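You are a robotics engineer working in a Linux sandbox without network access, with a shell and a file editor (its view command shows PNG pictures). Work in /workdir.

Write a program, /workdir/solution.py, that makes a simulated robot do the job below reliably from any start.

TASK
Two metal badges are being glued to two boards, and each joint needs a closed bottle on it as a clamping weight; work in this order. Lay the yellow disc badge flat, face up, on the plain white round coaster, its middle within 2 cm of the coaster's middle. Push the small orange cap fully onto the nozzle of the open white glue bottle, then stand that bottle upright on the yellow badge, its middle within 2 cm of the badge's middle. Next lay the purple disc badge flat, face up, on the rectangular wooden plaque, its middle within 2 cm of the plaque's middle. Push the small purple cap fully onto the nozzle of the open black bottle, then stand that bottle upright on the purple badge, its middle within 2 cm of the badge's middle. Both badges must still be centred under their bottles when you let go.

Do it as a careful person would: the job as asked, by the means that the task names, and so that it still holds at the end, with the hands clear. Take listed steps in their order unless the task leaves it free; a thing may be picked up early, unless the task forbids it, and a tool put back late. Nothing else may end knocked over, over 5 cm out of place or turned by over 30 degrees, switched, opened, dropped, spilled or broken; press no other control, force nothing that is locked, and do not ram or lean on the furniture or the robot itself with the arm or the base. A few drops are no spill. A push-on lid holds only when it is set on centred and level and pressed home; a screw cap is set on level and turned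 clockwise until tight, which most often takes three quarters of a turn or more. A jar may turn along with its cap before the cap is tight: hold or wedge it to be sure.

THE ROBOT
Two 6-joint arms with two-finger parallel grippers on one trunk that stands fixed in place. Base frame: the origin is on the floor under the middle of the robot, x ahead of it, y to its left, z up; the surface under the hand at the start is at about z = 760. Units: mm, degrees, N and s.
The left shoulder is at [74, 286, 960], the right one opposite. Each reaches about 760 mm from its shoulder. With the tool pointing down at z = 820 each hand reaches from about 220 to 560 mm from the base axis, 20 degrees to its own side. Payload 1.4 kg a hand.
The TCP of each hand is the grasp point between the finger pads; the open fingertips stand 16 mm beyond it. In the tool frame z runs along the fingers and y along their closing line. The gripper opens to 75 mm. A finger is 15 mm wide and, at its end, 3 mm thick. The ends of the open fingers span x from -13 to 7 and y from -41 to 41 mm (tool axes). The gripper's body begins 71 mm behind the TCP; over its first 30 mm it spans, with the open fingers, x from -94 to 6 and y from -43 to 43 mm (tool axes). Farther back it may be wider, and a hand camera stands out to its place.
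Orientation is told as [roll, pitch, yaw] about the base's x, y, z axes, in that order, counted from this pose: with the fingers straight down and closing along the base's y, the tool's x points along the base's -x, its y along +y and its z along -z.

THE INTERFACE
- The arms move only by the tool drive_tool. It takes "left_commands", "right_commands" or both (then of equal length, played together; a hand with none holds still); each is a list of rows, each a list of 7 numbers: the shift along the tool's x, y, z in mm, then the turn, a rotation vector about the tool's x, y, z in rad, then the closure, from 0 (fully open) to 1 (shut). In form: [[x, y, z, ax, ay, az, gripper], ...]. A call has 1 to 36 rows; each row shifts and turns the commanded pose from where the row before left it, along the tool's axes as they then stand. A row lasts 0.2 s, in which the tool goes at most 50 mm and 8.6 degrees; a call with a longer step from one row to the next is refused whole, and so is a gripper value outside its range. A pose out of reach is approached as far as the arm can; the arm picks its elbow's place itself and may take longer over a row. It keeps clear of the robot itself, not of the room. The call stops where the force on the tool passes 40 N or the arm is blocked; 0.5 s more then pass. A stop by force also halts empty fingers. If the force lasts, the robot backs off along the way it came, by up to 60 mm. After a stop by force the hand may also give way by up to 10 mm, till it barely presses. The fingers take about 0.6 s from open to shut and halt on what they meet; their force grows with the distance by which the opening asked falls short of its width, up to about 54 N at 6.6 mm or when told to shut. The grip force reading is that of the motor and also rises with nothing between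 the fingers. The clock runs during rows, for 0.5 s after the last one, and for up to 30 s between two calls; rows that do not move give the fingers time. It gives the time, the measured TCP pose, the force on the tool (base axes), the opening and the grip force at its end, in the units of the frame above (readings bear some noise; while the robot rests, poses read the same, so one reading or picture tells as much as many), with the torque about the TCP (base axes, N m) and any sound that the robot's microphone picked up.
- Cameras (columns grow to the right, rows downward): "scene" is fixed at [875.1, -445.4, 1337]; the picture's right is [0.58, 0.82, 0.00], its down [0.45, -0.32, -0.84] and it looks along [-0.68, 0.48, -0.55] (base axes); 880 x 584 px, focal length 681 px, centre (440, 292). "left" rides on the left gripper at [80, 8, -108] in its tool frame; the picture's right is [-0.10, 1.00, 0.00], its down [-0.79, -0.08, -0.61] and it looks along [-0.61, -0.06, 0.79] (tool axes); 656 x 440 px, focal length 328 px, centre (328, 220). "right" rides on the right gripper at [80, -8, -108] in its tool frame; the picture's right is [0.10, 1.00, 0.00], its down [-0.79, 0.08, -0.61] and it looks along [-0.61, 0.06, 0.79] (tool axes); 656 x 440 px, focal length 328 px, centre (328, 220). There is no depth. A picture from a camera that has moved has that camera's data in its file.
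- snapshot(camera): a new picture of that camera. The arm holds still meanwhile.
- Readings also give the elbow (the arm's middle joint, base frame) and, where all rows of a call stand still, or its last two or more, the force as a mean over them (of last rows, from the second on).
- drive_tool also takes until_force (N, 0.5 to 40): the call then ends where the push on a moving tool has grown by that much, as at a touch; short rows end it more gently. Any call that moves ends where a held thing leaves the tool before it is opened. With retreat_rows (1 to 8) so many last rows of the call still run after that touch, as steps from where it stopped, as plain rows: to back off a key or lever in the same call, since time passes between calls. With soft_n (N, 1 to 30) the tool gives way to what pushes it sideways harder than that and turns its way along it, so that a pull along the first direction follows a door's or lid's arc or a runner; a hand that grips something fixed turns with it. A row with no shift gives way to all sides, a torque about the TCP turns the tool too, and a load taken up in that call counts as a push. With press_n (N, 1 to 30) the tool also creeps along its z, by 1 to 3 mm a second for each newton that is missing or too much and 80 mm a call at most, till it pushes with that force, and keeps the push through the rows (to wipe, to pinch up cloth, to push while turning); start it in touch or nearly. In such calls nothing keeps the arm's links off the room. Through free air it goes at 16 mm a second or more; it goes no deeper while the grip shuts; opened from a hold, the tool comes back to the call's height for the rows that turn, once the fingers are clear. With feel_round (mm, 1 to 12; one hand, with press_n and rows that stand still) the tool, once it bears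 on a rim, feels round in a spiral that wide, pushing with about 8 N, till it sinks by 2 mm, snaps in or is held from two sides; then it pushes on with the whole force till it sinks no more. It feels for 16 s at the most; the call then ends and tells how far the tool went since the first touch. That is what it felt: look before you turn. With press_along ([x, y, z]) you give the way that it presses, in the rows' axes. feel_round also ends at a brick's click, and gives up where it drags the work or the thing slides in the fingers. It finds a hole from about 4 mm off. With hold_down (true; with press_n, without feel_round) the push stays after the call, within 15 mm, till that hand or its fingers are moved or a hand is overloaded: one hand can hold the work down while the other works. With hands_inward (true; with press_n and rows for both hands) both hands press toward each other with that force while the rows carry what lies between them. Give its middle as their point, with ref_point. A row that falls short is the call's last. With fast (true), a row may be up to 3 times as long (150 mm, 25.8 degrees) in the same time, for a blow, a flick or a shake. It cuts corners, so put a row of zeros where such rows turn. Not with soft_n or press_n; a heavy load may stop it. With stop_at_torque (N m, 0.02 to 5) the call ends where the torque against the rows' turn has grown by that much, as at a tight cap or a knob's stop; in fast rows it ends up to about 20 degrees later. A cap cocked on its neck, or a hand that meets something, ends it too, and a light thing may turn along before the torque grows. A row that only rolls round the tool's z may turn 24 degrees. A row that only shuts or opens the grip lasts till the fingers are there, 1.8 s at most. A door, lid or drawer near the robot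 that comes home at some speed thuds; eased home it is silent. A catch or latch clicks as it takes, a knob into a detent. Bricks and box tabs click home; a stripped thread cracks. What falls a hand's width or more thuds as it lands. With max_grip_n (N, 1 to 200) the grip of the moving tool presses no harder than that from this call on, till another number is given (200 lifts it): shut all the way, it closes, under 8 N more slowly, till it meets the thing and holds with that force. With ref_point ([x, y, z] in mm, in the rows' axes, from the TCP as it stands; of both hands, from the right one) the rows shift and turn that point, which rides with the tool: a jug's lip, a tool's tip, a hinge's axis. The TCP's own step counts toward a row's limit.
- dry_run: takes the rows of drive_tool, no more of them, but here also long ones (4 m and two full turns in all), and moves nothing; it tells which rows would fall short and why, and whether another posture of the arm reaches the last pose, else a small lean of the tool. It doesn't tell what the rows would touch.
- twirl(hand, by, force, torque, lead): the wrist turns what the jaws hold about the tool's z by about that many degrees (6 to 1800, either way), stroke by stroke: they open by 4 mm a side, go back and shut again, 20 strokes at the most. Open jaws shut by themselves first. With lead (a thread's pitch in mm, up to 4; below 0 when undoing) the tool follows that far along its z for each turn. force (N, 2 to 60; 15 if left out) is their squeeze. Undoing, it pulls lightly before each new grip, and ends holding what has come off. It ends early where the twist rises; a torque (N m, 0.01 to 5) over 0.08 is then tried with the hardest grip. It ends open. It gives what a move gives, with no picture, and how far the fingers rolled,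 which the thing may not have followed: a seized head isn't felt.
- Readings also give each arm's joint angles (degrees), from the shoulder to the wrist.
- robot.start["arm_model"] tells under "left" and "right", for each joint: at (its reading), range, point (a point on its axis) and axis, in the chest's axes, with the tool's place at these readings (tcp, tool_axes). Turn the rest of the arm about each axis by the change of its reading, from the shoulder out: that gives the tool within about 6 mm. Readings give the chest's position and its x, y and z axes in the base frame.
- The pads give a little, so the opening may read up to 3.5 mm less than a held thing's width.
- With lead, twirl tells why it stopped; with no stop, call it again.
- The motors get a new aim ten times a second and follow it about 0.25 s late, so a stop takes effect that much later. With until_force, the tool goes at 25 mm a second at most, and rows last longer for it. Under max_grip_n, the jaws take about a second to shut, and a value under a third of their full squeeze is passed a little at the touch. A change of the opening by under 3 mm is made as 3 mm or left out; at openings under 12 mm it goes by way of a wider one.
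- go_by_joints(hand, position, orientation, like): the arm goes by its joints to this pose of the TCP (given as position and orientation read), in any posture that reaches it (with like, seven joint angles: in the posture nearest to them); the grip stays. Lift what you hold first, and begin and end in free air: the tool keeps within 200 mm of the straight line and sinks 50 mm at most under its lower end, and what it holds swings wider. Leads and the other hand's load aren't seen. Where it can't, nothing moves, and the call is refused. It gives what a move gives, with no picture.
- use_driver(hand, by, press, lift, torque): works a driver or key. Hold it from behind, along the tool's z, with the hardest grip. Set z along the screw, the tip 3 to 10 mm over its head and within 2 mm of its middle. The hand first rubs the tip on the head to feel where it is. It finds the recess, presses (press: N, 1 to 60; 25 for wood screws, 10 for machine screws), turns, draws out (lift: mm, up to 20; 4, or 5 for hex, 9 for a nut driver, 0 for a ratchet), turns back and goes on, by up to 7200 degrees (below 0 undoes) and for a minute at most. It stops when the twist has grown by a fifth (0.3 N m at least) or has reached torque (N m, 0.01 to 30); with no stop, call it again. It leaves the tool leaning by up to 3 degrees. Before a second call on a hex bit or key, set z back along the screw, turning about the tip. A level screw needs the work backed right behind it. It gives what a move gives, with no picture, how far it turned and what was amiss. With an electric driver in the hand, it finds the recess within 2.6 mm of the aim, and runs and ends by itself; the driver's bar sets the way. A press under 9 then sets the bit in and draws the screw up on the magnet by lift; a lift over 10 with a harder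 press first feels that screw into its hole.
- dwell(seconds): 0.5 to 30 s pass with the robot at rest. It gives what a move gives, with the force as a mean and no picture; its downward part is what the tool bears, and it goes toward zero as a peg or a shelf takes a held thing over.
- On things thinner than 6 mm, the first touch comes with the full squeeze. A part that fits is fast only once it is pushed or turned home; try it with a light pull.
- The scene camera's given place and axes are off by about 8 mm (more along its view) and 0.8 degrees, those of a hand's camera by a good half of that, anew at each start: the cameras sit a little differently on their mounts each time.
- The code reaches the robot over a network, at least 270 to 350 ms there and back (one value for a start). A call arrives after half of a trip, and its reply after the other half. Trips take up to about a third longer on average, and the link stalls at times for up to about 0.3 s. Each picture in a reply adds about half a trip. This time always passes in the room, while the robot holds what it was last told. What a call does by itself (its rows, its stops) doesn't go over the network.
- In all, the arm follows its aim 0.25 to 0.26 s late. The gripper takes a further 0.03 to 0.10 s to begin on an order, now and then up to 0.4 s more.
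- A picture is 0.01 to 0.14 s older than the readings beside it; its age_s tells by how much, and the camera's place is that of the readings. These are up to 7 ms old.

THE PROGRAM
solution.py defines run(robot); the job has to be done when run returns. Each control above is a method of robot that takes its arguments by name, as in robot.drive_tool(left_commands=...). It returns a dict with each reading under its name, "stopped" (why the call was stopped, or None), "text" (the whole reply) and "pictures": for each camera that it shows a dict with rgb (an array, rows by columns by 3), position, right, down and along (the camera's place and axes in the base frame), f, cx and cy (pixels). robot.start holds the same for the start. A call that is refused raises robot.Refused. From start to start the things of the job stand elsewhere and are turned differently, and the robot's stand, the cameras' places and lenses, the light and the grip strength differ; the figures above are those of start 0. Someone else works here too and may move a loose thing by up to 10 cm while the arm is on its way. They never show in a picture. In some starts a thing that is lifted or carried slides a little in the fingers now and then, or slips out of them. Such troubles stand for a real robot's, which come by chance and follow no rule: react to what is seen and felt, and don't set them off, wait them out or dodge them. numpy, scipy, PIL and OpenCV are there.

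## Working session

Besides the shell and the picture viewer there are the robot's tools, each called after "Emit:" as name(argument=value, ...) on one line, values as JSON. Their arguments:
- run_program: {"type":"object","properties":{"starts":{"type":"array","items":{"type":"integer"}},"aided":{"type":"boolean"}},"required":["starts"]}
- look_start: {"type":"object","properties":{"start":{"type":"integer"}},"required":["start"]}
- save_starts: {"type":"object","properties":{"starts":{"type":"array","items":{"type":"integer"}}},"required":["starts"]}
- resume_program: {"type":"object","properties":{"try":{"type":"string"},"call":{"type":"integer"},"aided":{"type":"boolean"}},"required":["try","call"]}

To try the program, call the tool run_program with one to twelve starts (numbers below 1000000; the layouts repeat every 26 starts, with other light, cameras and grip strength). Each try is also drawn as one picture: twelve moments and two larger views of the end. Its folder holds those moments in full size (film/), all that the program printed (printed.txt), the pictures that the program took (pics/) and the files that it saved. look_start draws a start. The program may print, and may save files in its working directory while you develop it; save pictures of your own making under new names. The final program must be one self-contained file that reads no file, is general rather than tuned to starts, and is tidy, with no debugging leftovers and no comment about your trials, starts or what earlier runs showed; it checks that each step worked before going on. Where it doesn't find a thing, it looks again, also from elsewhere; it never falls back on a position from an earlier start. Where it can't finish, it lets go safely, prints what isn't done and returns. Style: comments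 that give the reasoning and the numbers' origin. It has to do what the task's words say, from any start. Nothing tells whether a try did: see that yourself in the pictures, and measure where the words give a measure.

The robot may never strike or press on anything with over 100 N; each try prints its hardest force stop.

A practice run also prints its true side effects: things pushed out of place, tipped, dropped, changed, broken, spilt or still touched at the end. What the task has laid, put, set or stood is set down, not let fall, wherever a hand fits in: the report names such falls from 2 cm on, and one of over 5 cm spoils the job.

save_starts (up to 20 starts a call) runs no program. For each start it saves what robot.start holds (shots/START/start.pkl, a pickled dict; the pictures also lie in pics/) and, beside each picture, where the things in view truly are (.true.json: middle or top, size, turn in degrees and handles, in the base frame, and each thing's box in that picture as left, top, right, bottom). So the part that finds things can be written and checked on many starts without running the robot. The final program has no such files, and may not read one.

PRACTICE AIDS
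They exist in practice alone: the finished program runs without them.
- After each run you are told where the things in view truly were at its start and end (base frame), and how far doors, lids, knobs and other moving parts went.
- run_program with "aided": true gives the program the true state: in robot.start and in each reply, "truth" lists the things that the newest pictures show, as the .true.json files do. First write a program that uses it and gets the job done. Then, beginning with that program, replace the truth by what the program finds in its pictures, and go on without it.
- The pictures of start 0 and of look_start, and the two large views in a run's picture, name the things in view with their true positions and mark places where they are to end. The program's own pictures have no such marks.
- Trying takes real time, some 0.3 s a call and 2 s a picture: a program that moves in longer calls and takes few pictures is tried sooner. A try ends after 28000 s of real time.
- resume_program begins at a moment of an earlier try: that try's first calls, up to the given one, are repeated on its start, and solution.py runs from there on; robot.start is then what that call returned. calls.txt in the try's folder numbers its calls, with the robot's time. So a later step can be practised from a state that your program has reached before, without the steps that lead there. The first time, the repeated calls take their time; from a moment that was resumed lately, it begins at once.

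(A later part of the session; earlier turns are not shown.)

```bash
cd /workdir && sed -n 1,480p solution.py
```

```text
"""Glue two badges to two boards and weigh each down with a closed bottle.

The arm readings are off by millimetres and degrees, far more than a 16 mm cap
on a nozzle allows.  So every picture is matched against the outlines of the
things of the job, and one filter keeps the places of these things together
with the present error of each arm.  All moves are planned in that corrected
frame.  Units are mm, N and radians, except where a name says degrees.
"""
from collections import namedtuple
from functools import partial
from itertools import islice, product
from types import SimpleNamespace

import cv2
import numpy as np
from scipy.spatial.transform import Rotation

HANDS = ("left", "right")
UP = np.array([0.0, 0.0, 1.0])
TABLE_Z = 760.0          # given; the filter takes up what it is off by
FULL_OPENING = 75.0      # given
WORK_AREA = (170.0, 720.0, -560.0, 600.0)      # what either hand can get at: x from, x to, y from, y to
LYING, UPSIDE_DOWN = np.pi / 2, np.pi      # how far a thing that has fallen is tipped


# ------------------------------------------------------------------ geometry

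def turn(vector):
    """The rotation matrix of a rotation vector."""
    angle = np.linalg.norm(vector)
    if angle < 1e-12:
        return np.eye(3)
    x, y, z = np.asarray(vector) / angle
    k = np.array([[0, -z, y], [z, 0, -x], [-y, x, 0]])
    return np.eye(3) + np.sin(angle) * k + (1 - np.cos(angle)) * k @ k


def turn_of(matrix):
    return Rotation.from_matrix(matrix).as_rotvec()


def nearest_rotation(columns):
    return Rotation.from_matrix(np.array(columns, float).T).as_matrix()


def length(vector):
    return float(np.linalg.norm(vector))


def ramp(value, zero, one):
    return np.clip((value - zero) / (one - zero), 0, 1)


class Pose:
    """A place and its axes; `a * b` is b, given in a, as seen from outside."""

    def __init__(self, p=(0, 0, 0), axes=np.eye(3)):
        self.p, self.axes = np.array(p, float), np.array(axes, float)

    def __mul__(self, other):
        return Pose(self.p + self.axes @ other.p, self.axes @ other.axes)

    def inverse(self):
        return Pose(-self.axes.T @ self.p, self.axes.T)

    def carry(self, points):
        return np.asarray(points) @ self.axes.T + self.p

    def moved(self, shift, spin=(0, 0, 0)):
        """Shifted, and turned about its own origin, along the outer axes."""
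        return Pose(self.p + shift, turn(spin) @ self.axes)

    def towards(self, other, part):
        return self.moved(part * (other.p - self.p), part * turn_of(other.axes @ self.axes.T))


FINGERS_DOWN = np.diag([-1.0, 1.0, -1.0])     # the tool's axes at roll = pitch = yaw = 0


def level(heading):
    return np.array([np.cos(heading), np.sin(heading), 0.0])


def tool_axes(heading, lean):
    """Fingers closing level, leaning forward by `lean` along `heading`."""
    return turn(heading * UP) @ turn([0, -lean, 0]) @ FINGERS_DOWN


def lathe(*rings):
    """The corners of a convex body of revolution, from its (radius, height) rings."""
    angle = np.linspace(0, 2 * np.pi, 48, endpoint=False)
    return np.vstack([np.c_[r * np.cos(angle), r * np.sin(angle), np.full(48, z)] for r, z in rings])


def block(xs, ys, zs):
    return np.array([[x, y, z] for x in xs for y in ys for z in zs], float)


def surface_points(parts):
    """Points spread over convex parts: along the lines between any two of their corners."""
    steps = np.linspace(0, 1, 5)[:, None, None]
    points = []
    for part in parts:
        part = part[::4] if len(part) > 40 else part
        first, second = np.triu_indices(len(part), 1)
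        points.append((part[first] * (1 - steps) + part[second] * steps).reshape(-1, 3))
    return 2 * np.unique(np.round(np.vstack(points) / 2), axis=0)


# ------------------------------------------------- the things and the gripper

# Shapes as convex parts, measured from pictures, standing on z = 0.  Of the flat
# things only the top face has a clear edge; a badge's overhangs its 38 mm body.
# A bottle is a body with a shoulder, a collar and a tapering nozzle.
COLLAR_Z, NOZZLE_Z = 122.0, 144.0
CAP = lathe((7.7, 0.3), (7.7, 27))
BOTTLE = [lathe((24.1, 0), (24.1, 99.5), (10.9, 114.3)), lathe((10.9, 114.3), (10.9, COLLAR_Z))]
NOZZLE = lathe((5.5, COLLAR_Z), (5.5, 129.5), (1.9, NOZZLE_Z))
SHAPES = {
    "badge": [lathe((21.5, 4.2), (8, 5.8))],
    "coaster": [lathe((45.2, 4))],
    "plaque": [block((-64.4, 64.4), (-44.6, 44.6), (12.7,))],
    "cap": [CAP],
    "bottle": BOTTLE + [NOZZLE],
}
# (radius, height) of the rims that show as edges inside the outline, from close by
RIMS = {"badge": (), "cap": ((7.7, 0.3), (7.7, 27)), "bottle": ((24.1, 100), (10.9, 114.5), (10.9, COLLAR_Z))}
# (radius, height) of the body that can be gripped or bumped into
SIZES = {"badge": (19.0, 6.0), "coaster": (45.0, 4.0), "plaque": (79.0, 14.0),
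         "cap": (8.0, 27.0), "bottle": (24.0, 149.0)}
# name: kind, colour class
THINGS = {
    "white bottle": ("bottle", "milky"), "black bottle": ("bottle", "dark"),
    "orange cap": ("cap", "orange"), "purple cap": ("cap", "purple"),
    "yellow badge": ("badge", "yellow"), "purple badge": ("badge", "purple"),
    "coaster": ("coaster", "white"), "plaque": ("plaque", "beige"),
}

# A finger's outline as its camera sees it: (x, distance outward from the pad,
# z) in tool axes, down the outer edge to the tip and back up the far edge.
FINGER_OUTLINE = np.array([
    [6.5, 19.7, -41], [6.5, 13.0, -25], [6.5, 7.0, -10.5], [6.5, 4.9, 3], [6.5, 2.7, 15],
    [6.5, 0, 15], [-4.5, 0, 15], [-11.9, 0, 7], [-18.5, 0, -1], [-32.8, 0, -23]])
FINGERTIP = np.array([6.5, 0, 15.5])     # the corner that is lowest when the tool leans forward


def gripper_parts(opening):
    """The gripper as convex parts in tool axes: two per finger, their slide, then its body."""
    tip = block((-5, 7), (0, 3), (16,))
    knee = block((-26, 7), (0, 7), (-10,))
    root = block((-60, 7), (0, 27), (-57, -71))
    parts = [(np.vstack(part) + [0, opening / 2, 0]) * [1, side, 1]
             for side in (-1, 1) for part in ((tip, knee), (knee, root))]
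    return parts + [block((-60, 7), (-62, 62), (-71, -63)), block((-94, 7), (-62, 62), (-101, -71))]


# What follows behind the gripper, with some room to spare: the camera on its stalk and the wrist.
CAMERA_AND_WRIST = [block((62, 104), (-28, 28), (-132, -88)), block((0, 70), (-15, 15), (-140, -105)),
                    block((-88, 0), (-45, 45), (-285, -101))]


class Thing:
    def __init__(self, name, slot):
        self.name, self.slot = name, slot       # slot: where the filter keeps x, y and heading
        self.kind, self.colour = THINGS[name]
        self.radius, self.height = SIZES[self.kind]
        self.known = False                      # has a place in the filter
        self.last_seen = self.stray = None      # when it is lost: round where to search, and how far
        self.taken_from = None                  # where a hand has last taken it
        self.ruled_out = []                     # places where a close look did not find it
        self.touched = False                    # a hand has been at it, so it may have fallen over
        self.tip = 0.0                          # or LYING, or UPSIDE_DOWN
        self.floor = TABLE_Z                    # the height of what it rests on
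        self.holder = None                      # the arm that holds it
        self.gripped = self.in_hand = None      # then: its pose in tool axes, after the last slide and as last seen
        self.slide = 0.0                        # and how far it has slid in this grip
        self.cap = None                         # of a bottle: the cap that is on it
        self.bottle = None                      # of a cap: the bottle it is on

    def parts(self):
        return BOTTLE + [CAP + COLLAR_Z * UP] if self.cap else SHAPES[self.kind]

    def outline(self, view, pose):
        points, normals = view.outline([pose.carry(part) for part in self.parts()])
        # A bottle's foot is left out: the label's edge just above it is easily taken for it.
        keep = pose.inverse().carry(points)[:, 2] > (12 if self.kind == "bottle" else -1)
        return points[keep], normals[keep]

    def close_outline(self, view, pose):
        """The outline together with the near side of each rim."""
        lines = [self.outline(view, pose)]
        for radius, height in RIMS[self.kind]:
            points, normals = view.outline([pose.carry(lathe((radius, height)))])
            outward, sight = points - pose.carry(height * UP), view.pose.p - points
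            near = (outward * sight).sum(1) > 0.1 * radius * np.linalg.norm(sight, axis=1)
            lines.append((points[near], normals[near]))
        return tuple(np.vstack(arrays) for arrays in zip(*lines))

    def loose(self):
        return self.holder is None and self.bottle is None

    def top(self):
        return self.floor + (2 * self.radius if self.tip == LYING else self.height)

    def resting(self, x, y, heading, tip, floor):
        """Its pose on a floor with its middle over (x, y) and its top tipped towards the heading."""
        axes = turn(heading * UP) @ turn([0, tip, 0])
        rise = self.radius * abs(np.sin(tip)) + self.height / 2 * abs(np.cos(tip))
        return Pose([x, y, floor + rise] - axes[:, 2] * self.height / 2, axes)

    def middle(self, pose):
        return pose.carry(UP * self.height / 2)

    def in_work_area(self, places):
        """Whether it would lie mostly inside; at the near end, the floor shows beyond the table's edge."""
        return ((places - self.radius / 2 > WORK_AREA[::2]) & (places + self.radius / 2 < WORK_AREA[1::2])).all(-1)


# ---------------------------------------------------------------- kinematics

class Linkage:
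    """One arm's six moving joints, from the model that the robot hands over."""

    def __init__(self, start, hand):
        model = start["arm_model"][hand]
        self.used = [i for i, (low, high) in enumerate(model["range"]) if high > low]
        chest = Pose(start["chest position"], nearest_rotation(start["chest axes"]))
        self.rest = np.radians(model["at"])[self.used]
        self.limits = np.radians(model["range"])[self.used]
        self.points = chest.carry(model["point"])[self.used]
        self.axes = np.array(model["axis"])[self.used] @ chest.axes.T
        self.tool = chest * Pose(model["tcp"], nearest_rotation(model["tool_axes"]))

    def forward(self, angles):
        """The tool's pose, and each joint's point and axis."""
        frame, points, axes = Pose(), [], []
        for point, axis, change in zip(self.points, self.axes, angles - self.rest):
            points.append(frame.carry(point))
            axes.append(frame.axes @ axis)
            spin = turn(axis * change)
            frame = frame * Pose(point - spin @ point, spin)
        return frame * self.tool, np.array(points), np.array(axes)

    def slope(self, angles):
        """How the TCP shifts and turns per radian of each joint."""
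        tool, points, axes = self.forward(angles)
        return np.vstack([np.cross(axes, tool.p - points).T, axes.T])

    def solve(self, goal, angles=None):
        """Joint angles for a tool pose (damped least squares), or None."""
        angles = self.rest if angles is None else angles
        lever = 200.0      # weighs a radian like the shift it makes over the hand's length
        for _ in range(30):
            tool, points, axes = self.forward(angles)
            miss = np.r_[goal.p - tool.p, lever * turn_of(goal.axes @ tool.axes.T)]
            if length(miss) < 0.05:
                return angles
            slope = np.vstack([np.cross(axes, tool.p - points).T, lever * axes.T])
            step = np.linalg.solve(slope.T @ slope + min(100, 10 * length(miss)) * np.eye(6), slope.T @ miss)
            angles = np.clip(angles + step * min(1, 0.35 / np.abs(step).max()), *self.limits.T)
        return None

    def slack(self, angles):
        """How far the tightest joint is from its limit; the elbow's limit is the stretched arm."""
        return float(np.minimum(angles - self.limits[:, 0], self.limits[:, 1] - angles).min())

    def heading_to(self, point):
        return float(np.arctan2(*(point - self.points[0])[1::-1]))


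class Setback(Exception):
    """A step did not work; the job is taken up again from what the cameras then show."""


# ------------------------------------------------------------------ pictures

# From red, green and blue to brightness, red over green and green over blue.
TONES = np.float32([[0, 1, 0], [1, -1, 1], [0, 0, -1]])


def sample(image, pixels):
    """The image's values at pixel positions of any array shape."""
    grid = pixels.reshape(-1, 2).astype(np.float32)
    count = len(grid)
    grid = np.pad(grid, ((0, -count % 1024), (0, 0))).reshape(-1, 1024, 2)   # remap takes short rows only
    values = cv2.remap(image, grid, None, cv2.INTER_LINEAR, borderMode=cv2.BORDER_REPLICATE)
    return values.reshape(-1, *image.shape[2:])[:count].reshape(*pixels.shape[:-1], *image.shape[2:])


def within(polygon, pixels):
    sides = np.roll(polygon, -1, 0) - polygon
    outward = np.c_[sides[:, 1], -sides[:, 0]]
    return (pixels @ outward.T < (polygon * outward).sum(1)).all(1)


class View:
    """One picture, with the pose that its camera is believed to have had."""

    def __init__(self, picture, pose):
        self.pose, self.focal = pose, picture["f"]
        self.centre = np.array([picture["cx"], picture["cy"]]) - 0.5
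        self.smooth = cv2.GaussianBlur(picture["rgb"].astype(np.float32), (0, 0), 0.7)
        self.size = np.array(self.smooth.shape[1::-1])
        self.classes = {}

    def sort_colours(self):
        """Grade each pixel from 0 to 1 for each colour class.

        The wood of the table serves as the white balance; floor and walls are left
        out, as warm light makes them look alike.  Each ramp lies about midway
        between the measured tones of a thing and of what it could be mistaken for."""
        image = self.tones = np.log(self.smooth + 6) @ TONES      # exposure and colour cast only add constants here
        table = block(np.linspace(*WORK_AREA[:2], 6), np.linspace(*WORK_AREA[2:], 12), (TABLE_Z,))
        on_table = np.isfinite(self.cover([table], 0)[::4, ::4])
        tones = image[::4, ::4][on_table | (on_table.mean() < 0.02)]      # with next to no table in sight, all
        wood = np.array([0, 0.33, 0.64])      # its tones in average light
        for spread in (0.27, 0.2, 0.15):
            near = np.hypot(2 * (tones[:, 1] - wood[1]), tones[:, 2] - wood[2]) < spread
            wood = np.median(tones[near] if near.any() else tones, axis=0)
        light, red, yellow = np.moveaxis(image - np.float32(wood), 2, 0)
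        grey = -red - yellow          # 0 for wood, 0.4 for plaque and labels, 0.75 for white
        plain = ramp(yellow, -0.8, -0.65) * ramp(red, -0.5, -0.36) * ramp(red, 0.02, -0.04)
        pale = plain * ramp(grey, 0.13, 0.28) * ramp(light, -0.95, -0.65)
        self.classes = {
            "yellow": (ramp(yellow - 2 * red, 0.25, 0.5) * ramp(red, 0.12, 0.03) * ramp(red, -0.36, -0.26)
                       * ramp(light, -0.8, -0.5)),
            "orange": ramp(red, 0.18, 0.32) * ramp(yellow, -0.35, -0.15),
            "purple": ramp(yellow, -0.55, -0.75) * ramp(red, -0.24, -0.12) * ramp(red, 0.4, 0.28),
            "white": plain * ramp(grey, 0.45, 0.6) * ramp(light, -0.5, -0.2),
            "beige": pale * ramp(grey, 0.68, 0.56),
            "pale": pale,
            "dark": ramp(light, -0.35, -0.7) * ramp(red, 0.25, 0.12),
        }
        self.classes["milky"] = pale * (1 - self.classes["dark"])      # no pixel may speak for both bottles
        self.classes["label"] = np.maximum(pale, self.classes["dark"])
        self.classes["wood"] = ramp(np.hypot(1.5 * red, yellow), 0.42, 0.28) * ramp(light, -1.0, -0.7)

    def project(self, points):
        """Pixels and depths of points."""
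        local = (points - self.pose.p) @ self.pose.axes
        depth = local[..., 2]
        return self.focal * local[..., :2] / np.maximum(depth, 5)[..., None] + self.centre, depth

    def gradient(self, points, normals):
        """How many pixels each point's image moves along its normal per mm of shift."""
        local = (points - self.pose.p) @ self.pose.axes
        along = -(normals * local[:, :2]).sum(1) / local[:, 2]
        return (self.focal / local[:, 2:] * np.c_[normals, along]) @ self.pose.axes.T

    def cover(self, parts, margin):
        """The depth from which these convex parts hide what lies behind, per pixel."""
        cover = np.full(self.size[::-1], np.inf, np.float32)
        for part in sorted(parts, key=lambda part: -self.project(part)[1].min()):
            pixels, depth = self.project(part)
            if depth.max() > 5:
                hull = cv2.convexHull(np.clip(pixels, -2e4, 2e4).astype(np.int32))
                cv2.fillConvexPoly(cover, hull, float(depth.min()))
                cv2.polylines(cover, [hull], True, float(depth.min()), 2 * margin + 1)
        return cover

    def grazing(self):
        """A cover for the lines of sight that fall by less than 18 degrees."""
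        across, down, along = self.pose.axes[2]
        x, y = ((np.arange(size) - centre) / self.focal for size, centre in zip(self.size, self.centre))
        fall = -(across * x + down * y[:, None] + along) / np.sqrt(1 + x ** 2 + y[:, None] ** 2)
        return np.where(fall < np.sin(np.radians(18)), 0, np.inf).astype(np.float32)

    def visible(self, points, cover):
        pixels, depth = self.project(points)
        inside = ((pixels > 3) & (pixels < self.size - 4)).all(-1) & (depth > 15)
        column, row = np.moveaxis(np.clip(pixels, 0, self.size - 1).astype(int), -1, 0)
        return pixels, inside & (depth < cover[row, column])

    def outline(self, parts):
        """Points 2.5 px apart on the outline of convex parts, and its outward normals."""
        hulls = []
        for part in parts:
            pixels, depth = self.project(part)
            if depth.min() < 15:
                return np.zeros((0, 3)), np.zeros((0, 2))
            corners = cv2.convexHull(pixels.astype(np.float32), returnPoints=False)[:, 0]
            hulls.append((part[corners], pixels[corners]))
        points, normals = [], []
        for corners, pixels in hulls:
            sides = np.roll(pixels, -1, 0) - pixels
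            lengths = np.linalg.norm(sides, axis=1) + 1e-9
            starts = np.r_[0, np.cumsum(lengths)]
            way = np.arange(0, starts[-1], max(2.5, starts[-1] / 300))
            side = np.searchsorted(starts, way, side="right") - 1
            part = ((way - starts[side]) / lengths[side])[:, None]
            point = corners[side] * (1 - part) + np.roll(corners, -1, 0)[side] * part
            normal = np.c_[sides[side, 1], -sides[side, 0]] / lengths[side, None]
            outer = np.ones(len(way), bool)
            for _, other in hulls:
                if other is not pixels:
                    outer &= ~within(other, self.project(point)[0] + normal)
            points.append(point[outer])
            normals.append(normal[outer])
        return np.vstack(points), np.vstack(normals)

    def edges(self, pixels, normals, reach, dark_inside=False):
        """The offset along each normal of the best edge within reach, and its strength."""
        steps = np.arange(-reach - 1.5, reach + 1.6, 0.5)
        line = pixels[:, None] + normals[:, None] * steps[:, None]
        if dark_inside:
            profile = sample(self.smooth, line).mean(2)
            jump = (profile[:, 4:] - profile[:, :-4]) / 60
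        else:
            beside = normals[:, None, ::-1] * [-1, 1]
            profile = sum(sample(self.smooth, line + k * beside) for k in (-1, 0, 1)) / 3
            # Contrast is taken relative to the line's mean; the 60 keeps dark channels' noise down.
            profile = profile / (profile.mean(1, keepdims=True) + 60) @ TONES * [1.3, 1.6, 1.4]
            jump = np.linalg.norm(profile[:, 4:] - profile[:, :-4], axis=2)
        steps = steps[2:-2]
        best = np.clip((jump * np.exp(-0.5 * (steps / reach) ** 2)).argmax(1), 1, len(steps) - 2)
        before, peak, after = (jump[np.arange(len(best)), best + k] for k in (-1, 0, 1))
        fraction = np.clip(0.5 * (before - after) / np.minimum(before - 2 * peak + after, -1e-6), -1, 1)
        return steps[best] + 0.5 * fraction, peak


EDGE_NOISE = 1.0     # px; edges are found to 0.3 px, but neighbours err alike


def fit_outline(view, outline, guess, spread, cover, reach, dark_inside=False):
    """Move a body from its guessed pose until `outline(view, pose)` lies on edges of the picture.

    `spread` is how far it may shift (3 values) and turn (3).  The result tells
    which share of the outline is in sight and which share of that has an edge."""
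    change = np.zeros(6)
    for reach in (reach, reach, 0.7 * reach, max(0.5 * reach, 2.0), 2.0, 2.0):
        pose = guess.moved(change[:3], change[3:])
        points, normals = outline(view, pose)
        pixels, seen = view.visible(points, cover)
        if seen.sum() < 8:
            return None
        points, normals, pixels = points[seen], normals[seen], pixels[seen]
        offsets, strength = view.edges(pixels, normals, reach, dark_inside)
        gradient = view.gradient(points, normals)
        slope = np.c_[gradient, np.cross(points - pose.p, gradient)]
        step = np.zeros(6)
        for _ in range(4):
            misses = offsets - slope @ step
            weights = ramp(strength, 0.03, 0.25) / (1 + (4 * misses / reach) ** 2) / EDGE_NOISE ** 2
            stiffness = slope.T @ (slope * weights[:, None]) + np.diag(spread ** -2.0)
            step = np.linalg.solve(stiffness, slope.T @ (weights * offsets) - change / spread ** 2)
        change += step
    misses = offsets - slope @ step
    return SimpleNamespace(
        pose=guess.moved(change[:3], change[3:]), change=change, seen=seen.mean(),
        support=np.mean((np.abs(misses) < 1.0) & (strength > 0.08)),
        points=pose.inverse().carry(points), normals=normals, weights=weights,
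        targets=pixels + normals * offsets[:, None])


def probes(thing, pose, camera):
    """Points that should show the thing's colours, and points around it that should not.

    Gives (colour class, points, whether inside).  Those of a cylinder lie in the
    plane through its axis that faces the camera."""
    around = np.linspace(0, 2 * np.pi, 12, endpoint=False)
    circle = np.c_[np.cos(around), np.sin(around), 0 * around]
    if thing.kind == "plaque":
        frame = np.vstack([block((-1, -0.4, 0.4, 1), (-1, 1), (0,)), block((-1, 1), (-0.4, 0.4), (0,))])
        groups = [(thing.colour, np.vstack([frame * [55, 35, 0], frame[::2] * [30, 20, 0]]) + 14 * UP, True),
                  (thing.colour, frame * [78, 58, 0] + 7 * UP, False)]
    elif thing.kind in ("badge", "coaster"):
        radius = SHAPES[thing.kind][0][0, 0]
        groups = [(thing.colour, np.vstack([0.8 * circle, 0.45 * circle[::2]]) * radius + 4 * UP, True),
                  (thing.colour, circle * (1.1 * radius + 6) + 3 * UP, False)]
    else:
        sight = pose.inverse().carry(camera) * [1, 1, 0]
        side = np.cross(UP, sight / max(length(sight), 1e-6))

        def sheet(offsets, heights):
            return np.array([side * offset + UP * height for offset in offsets for height in heights])

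        if thing.kind == "cap":
            groups = [(thing.colour, sheet((-4.5, 0, 4.5), (3, 10, 17, 24)), True),
                      (thing.colour, np.vstack([sheet((-13, 13), (3, 10, 17, 24)), sheet((0,), (-22, 48))]), False)]
        else:
```

```bash
cd /workdir && sed -n 480,900p solution.py
```

```text
        else:
            # Both bottles wear a pale label; their own colour shows at shoulder and collar.
            groups = [("label", sheet((-17, 0, 17), (8, 30, 50, 70)), True),
                      ("pale", sheet((-18, 18), (28, 42, 56)), True),
                      (thing.colour, np.vstack([sheet((-16, 0, 16), (92, 100)), sheet((0,), (110, 118))]), True),
                      ("label", np.vstack([sheet((-31, 31), (8, 30, 50, 70, 92)), sheet((-22, 22), (140,))]), False)]
    return [(colour, pose.carry(points), inside) for colour, points, inside in groups]


def colour_scores(view, groups, shifts, cover):
    """How well the probes match when shifted by each of `shifts`: up to 1, and 0 if out of sight."""
    inner, outer = np.ones(len(shifts)), np.zeros(len(shifts))
    for colour, points, inside in groups:
        pixels, seen = view.visible(shifts[:, None] + points, cover)
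        # Hidden probes count for nothing; at least half of a group has to speak.
        mean = (sample(view.classes[colour], pixels) * seen).sum(1) / np.maximum(seen.sum(1), len(points) / 2)
        if inside:
            inner = np.minimum(inner, mean)
        else:
            outer = mean
    return inner * (1 - 0.8 * outer)


def wrong_way_round(view, pose):
    """Whether a cap shows its mouth where this pose has its closed top, or the other way round."""
    sight = pose.inverse().carry(view.pose.p)
    top_shows = sight[2] > CAP[:, 2].mean()
    end = CAP[:, 2].max() * top_shows
    pixels, seen = view.visible(pose.carry(lathe(*[(radius, end) for radius in (1.5, 3, 4.5, 6.8)])), view.robot)
    if not seen.all() or abs(sight[2] - end) < 0.4 * length(sight):
        return False
    light = np.log(sample(view.smooth, pixels).mean(1) + 6).reshape(4, -1)
    # Measured against the rim, a closed top is darker by under 0.15 and a mouth by over 0.6.
    return top_shows == (np.median(light[3]) - np.percentile(light[:3], 25) > 0.38)


# ---------------------------------------------------- what is known to be where

MOVED_AT_MOST = 130.0    # someone may move a thing by 10 cm
CLEAR_OUTLINE = 0.85     # the share of an outline that has edges; more than a look-alike can supply
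ANYWHERE = 700.0         # a search this wide covers the work area

# Offsets of the joints explain an arm's error up to a rest of this size (mm, rad),
# which is another one once the joints have turned by about POSTURE_SCALE.
POSTURE_REST = np.array([2.5] * 3 + [0.009] * 3)
POSTURE_SCALE = np.radians(50)


class World:
    """A Kalman filter over the cameras' pose errors and each thing's x, y and heading.

    A camera's error is a shift and a turn; for a hand, six joint offsets follow,
    from which its error in another posture is foreseen."""

    def __init__(self):
        self.slots = {"left": 0, "right": 12, "scene": 24}
        self.things = {name: Thing(name, 30 + 3 * i) for i, name in enumerate(THINGS)}
        self.state = np.zeros(30 + 3 * len(THINGS))
        # The scene camera is said to be off by 8 mm and 0.8 degrees.
        self.variance = np.diag(np.r_[np.zeros(24), [7.0] * 3, [0.01] * 3, [100.0, 100.0, 1.0] * len(THINGS)] ** 2)

    def add_arm(self, hand, slope):
        """A hand is said to be off by "some millimetres and mostly 2 to 6 degrees"."""
        span = slice(self.slots[hand], self.slots[hand] + 12)
        causes = np.vstack([np.eye(6), np.linalg.inv(slope)]) * ([6.0] * 3 + [0.045] * 3)
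        self.variance[span, span] = causes @ causes.T
        self.doubt(span.start, POSTURE_REST)

    def foresee(self, hand, before, after, travel, arrived=False):
        """A hand's error after its joints have turned by `travel`, given the arm's two slopes."""
        slot, keep = self.slots[hand], np.exp(-travel / POSTURE_SCALE)
        step = np.eye(len(self.state))
        step[slot:slot + 6, slot:slot + 12] = np.c_[keep * np.eye(6), after - keep * before]
        state = step @ self.state
        if arrived:
            self.state, self.variance = state, step @ self.variance @ step.T
            self.doubt(slot, POSTURE_REST * np.sqrt(1 - keep ** 2))
        return state[slot:slot + 6]

    def error(self, camera):
        return self.state[self.slots[camera]:][:6]

    def offsets(self, hand):
        return self.state[self.slots[hand] + 6:][:6]

    def corrected(self, camera, read):
        return read.moved(self.error(camera)[:3], self.error(camera)[3:])

    def doubt(self, slot, spread):
        index = np.arange(slot, slot + len(spread))
        self.variance[index, index] += np.square(spread)

    def spread(self, slot, count):
        return np.sqrt(np.diag(self.variance)[slot:slot + count])

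    def place(self, thing):
        return self.state[thing.slot:thing.slot + 2].copy()

    def heading(self, thing):
        return self.state[thing.slot + 2]

    def pose(self, thing):
        return thing.resting(*self.state[thing.slot:thing.slot + 3], thing.tip, thing.floor)

    def standing(self):
        return [thing for thing in self.things.values() if thing.known and thing.loose()]

    def obstacles(self):
        """What a hand must keep clear of; a bottle that is lost from sight may still be where it was."""
        return [thing for thing in self.things.values()
                if thing.loose() and (thing.known or thing.kind == "bottle" and thing.last_seen is not None)]

    def put(self, thing, place, heading=0.0, tip=0.0, spread=40.0):
        """Give a thing a new place, of which the filter is to know nothing else."""
        span = slice(thing.slot, thing.slot + 3)
        self.state[span] = *place, heading
        self.variance[span, :] = self.variance[:, span] = 0
        self.doubt(thing.slot, [spread, spread, 0.5])
        thing.known, thing.tip = True, tip
        thing.floor = self.floor_at(place, thing)

    def lose(self, thing, place, stray=MOVED_AT_MOST):
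        thing.known, thing.last_seen, thing.stray = False, np.array(place), stray
        self.state[thing.slot:thing.slot + 2] = place

    def reverse(self, thing):
        """Swap a thing's two ends."""
        if thing.tip == LYING:
            self.state[thing.slot + 2] += np.pi
        else:
            thing.tip = UPSIDE_DOWN - thing.tip

    def distance(self, thing, points):
        """The level distance of points from a thing's footprint; below 0 inside."""
        x, y, heading = self.state[thing.slot:thing.slot + 3]
        local = (np.asarray(points)[..., :2] - [x, y]) @ turn(heading * UP)[:2, :2]
        if thing.kind == "plaque" or thing.tip == LYING:
            beyond = np.abs(local) - ([thing.height / 2, thing.radius] if thing.tip else [65, 45])
            return np.linalg.norm(np.maximum(beyond, 0), axis=-1) + np.minimum(beyond.max(-1), 0)
        return np.linalg.norm(local, axis=-1) - thing.radius

    def floor_at(self, place, thing):
        """The height at which a thing would rest there: boards carry all, badges carry bottles."""
        carriers = {"coaster": (), "plaque": (), "badge": ("coaster", "plaque")}.get(
            thing.kind, ("coaster", "plaque", "badge"))
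        return max([TABLE_Z] + [other.top() for other in self.standing()
                                if other.kind in carriers and self.distance(other, place) < 0])

    def absorb(self, view, matches):
        """Update the filter from matched outlines, dropping from `matches` those that it doesn't believe."""
        slot, moved = self.slots[view.camera], []

        def solve(variance):
            prior, state = np.linalg.inv(variance), self.state.copy()
            for _ in range(4):
                carrier = view.read.moved(state[slot:slot + 3], state[slot + 3:slot + 6])
                view.pose = carrier * view.mount
                stiffness, pull = prior.copy(), prior @ (self.state - state)
                cost = (self.state - state) @ pull
                for thing, match in matches.items():
                    x, y, heading = state[thing.slot:thing.slot + 3]
                    points = thing.resting(x, y, heading, thing.tip, thing.floor).carry(match.points)
                    misses = ((match.targets - view.project(points)[0]) * match.normals).sum(1)
                    gradient = view.gradient(points, match.normals)
                    slope = np.zeros((len(points), len(state)))
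                    slope[:, slot:slot + 6] = -np.c_[gradient, np.cross(points - carrier.p, gradient)]
                    slope[:, thing.slot:thing.slot + 2] = gradient[:, :2]
                    if thing.kind == "plaque" or thing.tip == LYING:
                        slope[:, thing.slot + 2] = np.cross(points - [x, y, 0], gradient)[:, 2]
                    stiffness += slope.T @ (slope * match.weights[:, None])
                    pull += slope.T @ (match.weights * misses)
                    cost += match.weights @ misses ** 2
                state += np.linalg.solve(stiffness, pull)
            return cost, state, stiffness

        def freed(thing):
            variance = self.variance.copy()
            variance[thing.slot + np.arange(3), thing.slot + np.arange(3)] += np.square([60, 60, 0.5])
            return variance

        for thing in matches:
            self.doubt(thing.slot, [0.4, 0.4, 0.003])      # what the shapes are off by; keeps the filter humble
        cost, state, stiffness = solve(self.variance)
        # A thing has been moved if letting it go explains the picture far better (5 sigma).
        # But an outline that is seen only in part has more likely caught on a false edge.
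        while cost > 25 and len(moved) < len(matches):
            costs = {thing: solve(freed(thing))[0] for thing in matches if thing not in moved}
            thing = min(costs, key=costs.get)
            if cost - costs[thing] < 25:
                break
            if matches[thing].seen * matches[thing].support > 0.65:
                moved.append(thing)
                self.variance = freed(thing)
            else:
                del matches[thing]
            cost, state, stiffness = solve(self.variance)
        variance = np.linalg.inv(stiffness)
        self.state, self.variance = state, (variance + variance.T) / 2
        view.pose = self.corrected(view.camera, view.read) * view.mount

    def find(self, view, thing, cover, middle, radius, tip, at_hand):
        """Search the table round `middle` by colour, then prove the best places by their outline.

        A thing that is `at_hand` is taken to be turned and raised as it was."""
        step = max(3.0, min(thing.radius / 3, 8.0))
        offsets = np.arange(-radius, radius + step, step)
        grid = np.stack(np.meshgrid(offsets, offsets), -1).reshape(-1, 2)
        grid = grid[np.hypot(*grid.T) <= radius + step] + middle
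        grid = grid[thing.in_work_area(grid)]
        headings, floor = [self.heading(thing)], thing.floor
        if not at_hand:
            floor = TABLE_Z
            for place in thing.ruled_out:
                grid = grid[np.hypot(*(grid - place).T) > 12]
            if thing.kind == "plaque" or tip:
                headings = np.arange(0, 2 * np.pi if tip and thing.kind == "bottle" else np.pi, np.pi / 12)
        groups = [probes(thing, thing.resting(*middle, heading, tip, floor), view.pose.p) for heading in headings]
        # A few probes sort out most places cheaply.
        colour, points, _ = groups[0][0]
        shifts = np.c_[grid - middle, np.zeros(len(grid))]
        keep = colour_scores(view, [(colour, points[::4], True)], shifts, cover) > 0.1 if len(grid) else []
        if not np.any(keep):
            return None
        grid, shifts = grid[keep], shifts[keep]
        scores = np.array([colour_scores(view, group, shifts, cover) for group in groups])
        best = None
        for _ in range(4):
            turned, spot = np.unravel_index(scores.argmax(), scores.shape)
            if scores[turned, spot] < (0.9 * best.colour if best and best.support > CLEAR_OUTLINE else 0.25):
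                break
            # The middle of the plateau round the peak is steadier than the peak.
            near = np.hypot(*(grid - grid[spot]).T) < 1.5 * thing.radius
            place = grid[near & (scores[turned] > 0.9 * scores[turned, spot])].mean(0)
            scores[np.ix_(np.cos(np.subtract(headings, headings[turned])) > 0.5, near)] = 0
            match = self.prove(view, thing, cover, place, headings[turned], tip, 1.2 * step)
            if match and (best is None or match.merit > best.merit):
                best = match
        return best

    def prove(self, view, thing, cover, place, heading, tip, miss):
        """Fit the thing's outline at a place that is good to `miss` mm; None if it isn't there."""
        guess = thing.resting(*place, heading, tip, self.floor_at(place, thing))
        away, camera_spread = length(guess.p - view.pose.p), self.spread(self.slots[view.camera], 6)
        tilt = camera_spread[3:5].max() + 0.005
        spread = np.array([15, 15, 1 + camera_spread[2] + away * tilt, tilt, tilt, 0.2])
        match = fit_outline(view, thing.outline, guess, spread, cover, np.clip(miss * view.focal / away, 3, 12))
        if match is None:
            return None
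        match.colour = colour_scores(view, probes(thing, match.pose, view.pose.p), np.zeros((1, 3)), cover)[0]
        match.merit = match.colour * match.support ** 2 * np.sqrt(match.seen)
        match.tip, match.heading = tip, heading + match.change[5]
        match.place = (thing.middle(match.pose) if tip else match.pose.p)[:2]
        plausible = (thing.in_work_area(match.place) and (np.abs(match.change / spread) < 3.5).all()
                     and match.seen > 0.4 and match.support > 0.6)
        # Shadows and sheen spoil colours, so a clear outline needs less of them.
        return match if plausible and match.colour > (0.2 if match.support > CLEAR_OUTLINE else 0.35) else None


# ------------------------------------------------------------------ the arms

# Each joint is a spring with dry friction.  Both were measured, from the shoulder out: how
# far a joint trails its command at the end of a slow move, and its stiffness in N mm per rad.
# The second joint bears the arm, so its friction grows with the hand's distance from the shoulder.
FRICTION = np.radians([0.22, 0.0, 0.35, 0.22, 0.25, 0.25])
FRICTION_PER_MM = np.radians([0, 0.0017, 0, 0, 0, 0])
STIFFNESS = np.array([80e3, 80e3, 80e3, 10e3, 10e3, 10e3])
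BOTTLE_WEIGHT = 1.5                         # N, from how far it bends the wrist; the rest weigh nothing to speak of
BRISK, STEADY, SLOW = 45.0, 24.0, 5.0       # mm a row; 50 are allowed
HELD_UP = 7.5                               # friction alone stops a descent 5 mm short at most
TURN_ARM = 320.0                            # a radian counts as this many mm: a brisk row turns under 8.6 degrees


def stated_pose(picture):
    return Pose(picture["position"], nearest_rotation([picture["right"], picture["down"], picture["along"]]))


def way_between(start, end):
    return max(length(end.p - start.p), TURN_ARM * length(turn_of(end.axes @ start.axes.T)))


class Arm:
    """One arm: moves in the corrected frame, grips, and knows where its camera sits."""

    def __init__(self, robot, world, hand):
        self.robot, self.world, self.hand = robot, world, hand
        self.linkage = Linkage(robot.start, hand)
        self.angles = self.linkage.rest
        self.slope = self.linkage.slope(self.angles)
        world.add_arm(hand, self.slope)
        self.heard = ""                     # all sounds since this was last emptied
        self.note(robot.start)
        self.command = self.read            # where the rows have left the commanded pose
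        self.sag = np.zeros(6)              # the joints' mean lag, learnt slowly on the way
        self.aim_off = np.zeros(3)          # makes up for what the last descents have missed by
        self.closure = 1 - min(self.opening / FULL_OPENING, 1)
        self.held = None
        self.stated_mount = self.mount = self.read.inverse() * stated_pose(robot.start["pictures"][hand])
        self.mount_found = False

    def note(self, reply):
        def reading(name):
            return reply[f"{self.hand}_{name}"]

        axes = Rotation.from_euler("xyz", reading("orientation"), degrees=True).as_matrix() @ FINGERS_DOWN
        self.arrive(Pose(reading("position"), axes), np.radians(reading("joint angles"))[self.linkage.used])
        self.opening = reading("gripper_width")
        self.force = np.array(reply.get(f"{self.hand}_mean force", reading("wrist_force")))
        self.heard += str(reply.get("heard") or "")

    def arrive(self, read, rough_angles):
        angles = self.linkage.solve(read, rough_angles)     # finer than the angles' own readings
        angles = rough_angles if angles is None else angles
        slope = self.linkage.slope(angles)
        self.world.foresee(self.hand, self.slope, slope, length(angles - self.angles), arrived=True)
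        self.read, self.angles, self.slope = read, angles, slope

    @property
    def tool(self):
        return self.world.corrected(self.hand, self.read)

    def parts(self):
        """The whole arm and what it holds, as convex parts."""
        tool, ball = self.tool, 42 * block((-1, 1), (-1, 1), (-1, 1))
        _, joints, _ = self.linkage.forward(self.angles)
        links = [np.vstack([joints[i] + ball, joints[i + 1] + ball]) for i in range(3)]
        return links + [tool.carry(part) for part in self.hand_parts()]

    def hand_parts(self):
        return gripper_parts(self.opening) + CAMERA_AND_WRIST + self.load_parts()

    def load_parts(self):
        return [self.held.in_hand.carry(part) for part in self.held.parts()] if self.held else []

    def find_mount(self, picture):
        """Find where the camera really sits, from the outline of the open fingers."""
        view = View(picture, self.stated_mount)
        steps = np.linspace(0.1, 0.9, 5)[:, None, None]
        points, ways = [], []
        for side in (-1, 1):
            corners = ((FINGER_OUTLINE + [0, self.opening / 2, 0]) * [1, side, 1])[::side]
            points.append((corners[:-1] * (1 - steps) + corners[1:] * steps).reshape(-1, 3))
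            ways.append(np.tile(np.diff(corners, axis=0), (len(steps), 1)))
        points = np.vstack(points)
        along = view.project(points + 0.01 * np.vstack(ways))[0] - view.project(points)[0]
        normals = along[:, ::-1] * [-1, 1] / np.linalg.norm(along, axis=1)[:, None]
        # The mount is off by 3 to 4.5 mm on each axis (one sigma): search to 4 sigma, dark inside.
        shifts = block(np.arange(-16, 17, 2), np.arange(-16, 17, 2), np.arange(-16, 17, 4))
        pixels = view.project((shifts @ view.pose.axes.T)[:, None] + points)[0]
        grey = cv2.GaussianBlur(view.smooth.mean(2), (0, 0), 1.3)
        score = np.clip(sample(grey, pixels + 3 * normals) - sample(grey, pixels - 3 * normals), -30, 50).mean(1)
        fit = fit_outline(view, lambda _, pose: (pose.carry(points), normals),
                          Pose(view.pose.axes @ shifts[score.argmax()]), np.array([3.0] * 3 + [0.005] * 3),
                          view.cover([], 0), 5.0, dark_inside=True)
        if fit and fit.support > 0.75:
            self.mount, self.mount_found = fit.pose.inverse() * self.stated_mount, True

    def joints_for(self, goal, angles):
        """The joint readings at which the tool will truly be at `goal`, or None."""
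        error = self.world.error(self.hand)
        for _ in range(2):
            angles = self.linkage.solve(goal.moved(-error[:3], -error[3:]), angles)
            if angles is None:
                return None
            error = self.world.foresee(self.hand, self.slope, self.linkage.slope(angles), length(angles - self.angles))
        return angles

    def elbow_at(self, goal):
        """The elbow's bend at a pose, or None if that is out of comfortable reach."""
        angles = self.joints_for(goal, self.linkage.rest)
        # Near a limit there is no room left for leading the joints; a stretched arm follows poorly.
        if angles is None or self.linkage.slack(angles) < np.radians(4) or angles[2] < np.radians(22):
            return None
        return angles[2]

    def drawn_in(self, pose):
        """A pose, drawn towards the shoulder as far as it takes to reach it; None if that doesn't help."""
        poses = (pose.moved(-pull * level(self.linkage.heading_to(pose.p))) for pull in range(0, 200, 20))
        return next((pose for pose in poses if self.elbow_at(pose)), None)

    def at_ease(self, point):
        """The pose at a point that is farthest from the wrist's limits."""
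        return Pose(point, tool_axes(self.linkage.heading_to(point), np.radians(25)))

    def can_follow(self, poses):
        angles = self.angles
        for pose in poses:
            before, angles = angles, self.joints_for(pose, angles)
            # Poses some 30 mm apart need only small turns, unless the arm would have to flip over.
            if angles is None or pose is not poses[0] and np.abs(angles - before).max() > np.radians(30):
                return False
        return True

    def reach(self, goal, angles):
        angles = self.joints_for(goal, angles)
        if angles is None:
            raise Setback(f"the {self.hand} hand cannot reach where it should go")
        return angles

    def wind_up(self, angles, point, lift):
        """By how much the joints must be led to pull a point (tool axes) up with this force."""
        true_angles = angles + self.world.offsets(self.hand)
        lever = self.linkage.forward(true_angles)[0].axes @ point
        return lift * self.linkage.slope(true_angles).T @ np.r_[UP, np.cross(lever, UP)] / STIFFNESS

    def send(self, rows, **options):
        """Play rows, keeping track of the commanded pose and of what the fingers hold."""
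        for first in range(0, len(rows), 36):
            batch, before = rows[first:first + 36], self.tool.p
            try:
                reply = self.robot.drive_tool(**{f"{self.hand}_commands": batch}, **options)
            except self.robot.Refused as why:
                raise Setback(f"the {self.hand} arm refused a move: {why}") from why
            self.note(reply)
            for row in batch:
                self.command = self.command * Pose(row[:3], turn(row[3:6]))
            halted = reply["stopped"] or "commanded pose is now" in reply["text"]
            if halted:
                self.command = self.read
            # The pads give by 3.5 mm at most; fingers that have closed further have lost their hold.
            if self.held and self.opening < 2 * self.held.radius - 6:
                thing = self.unload()
```

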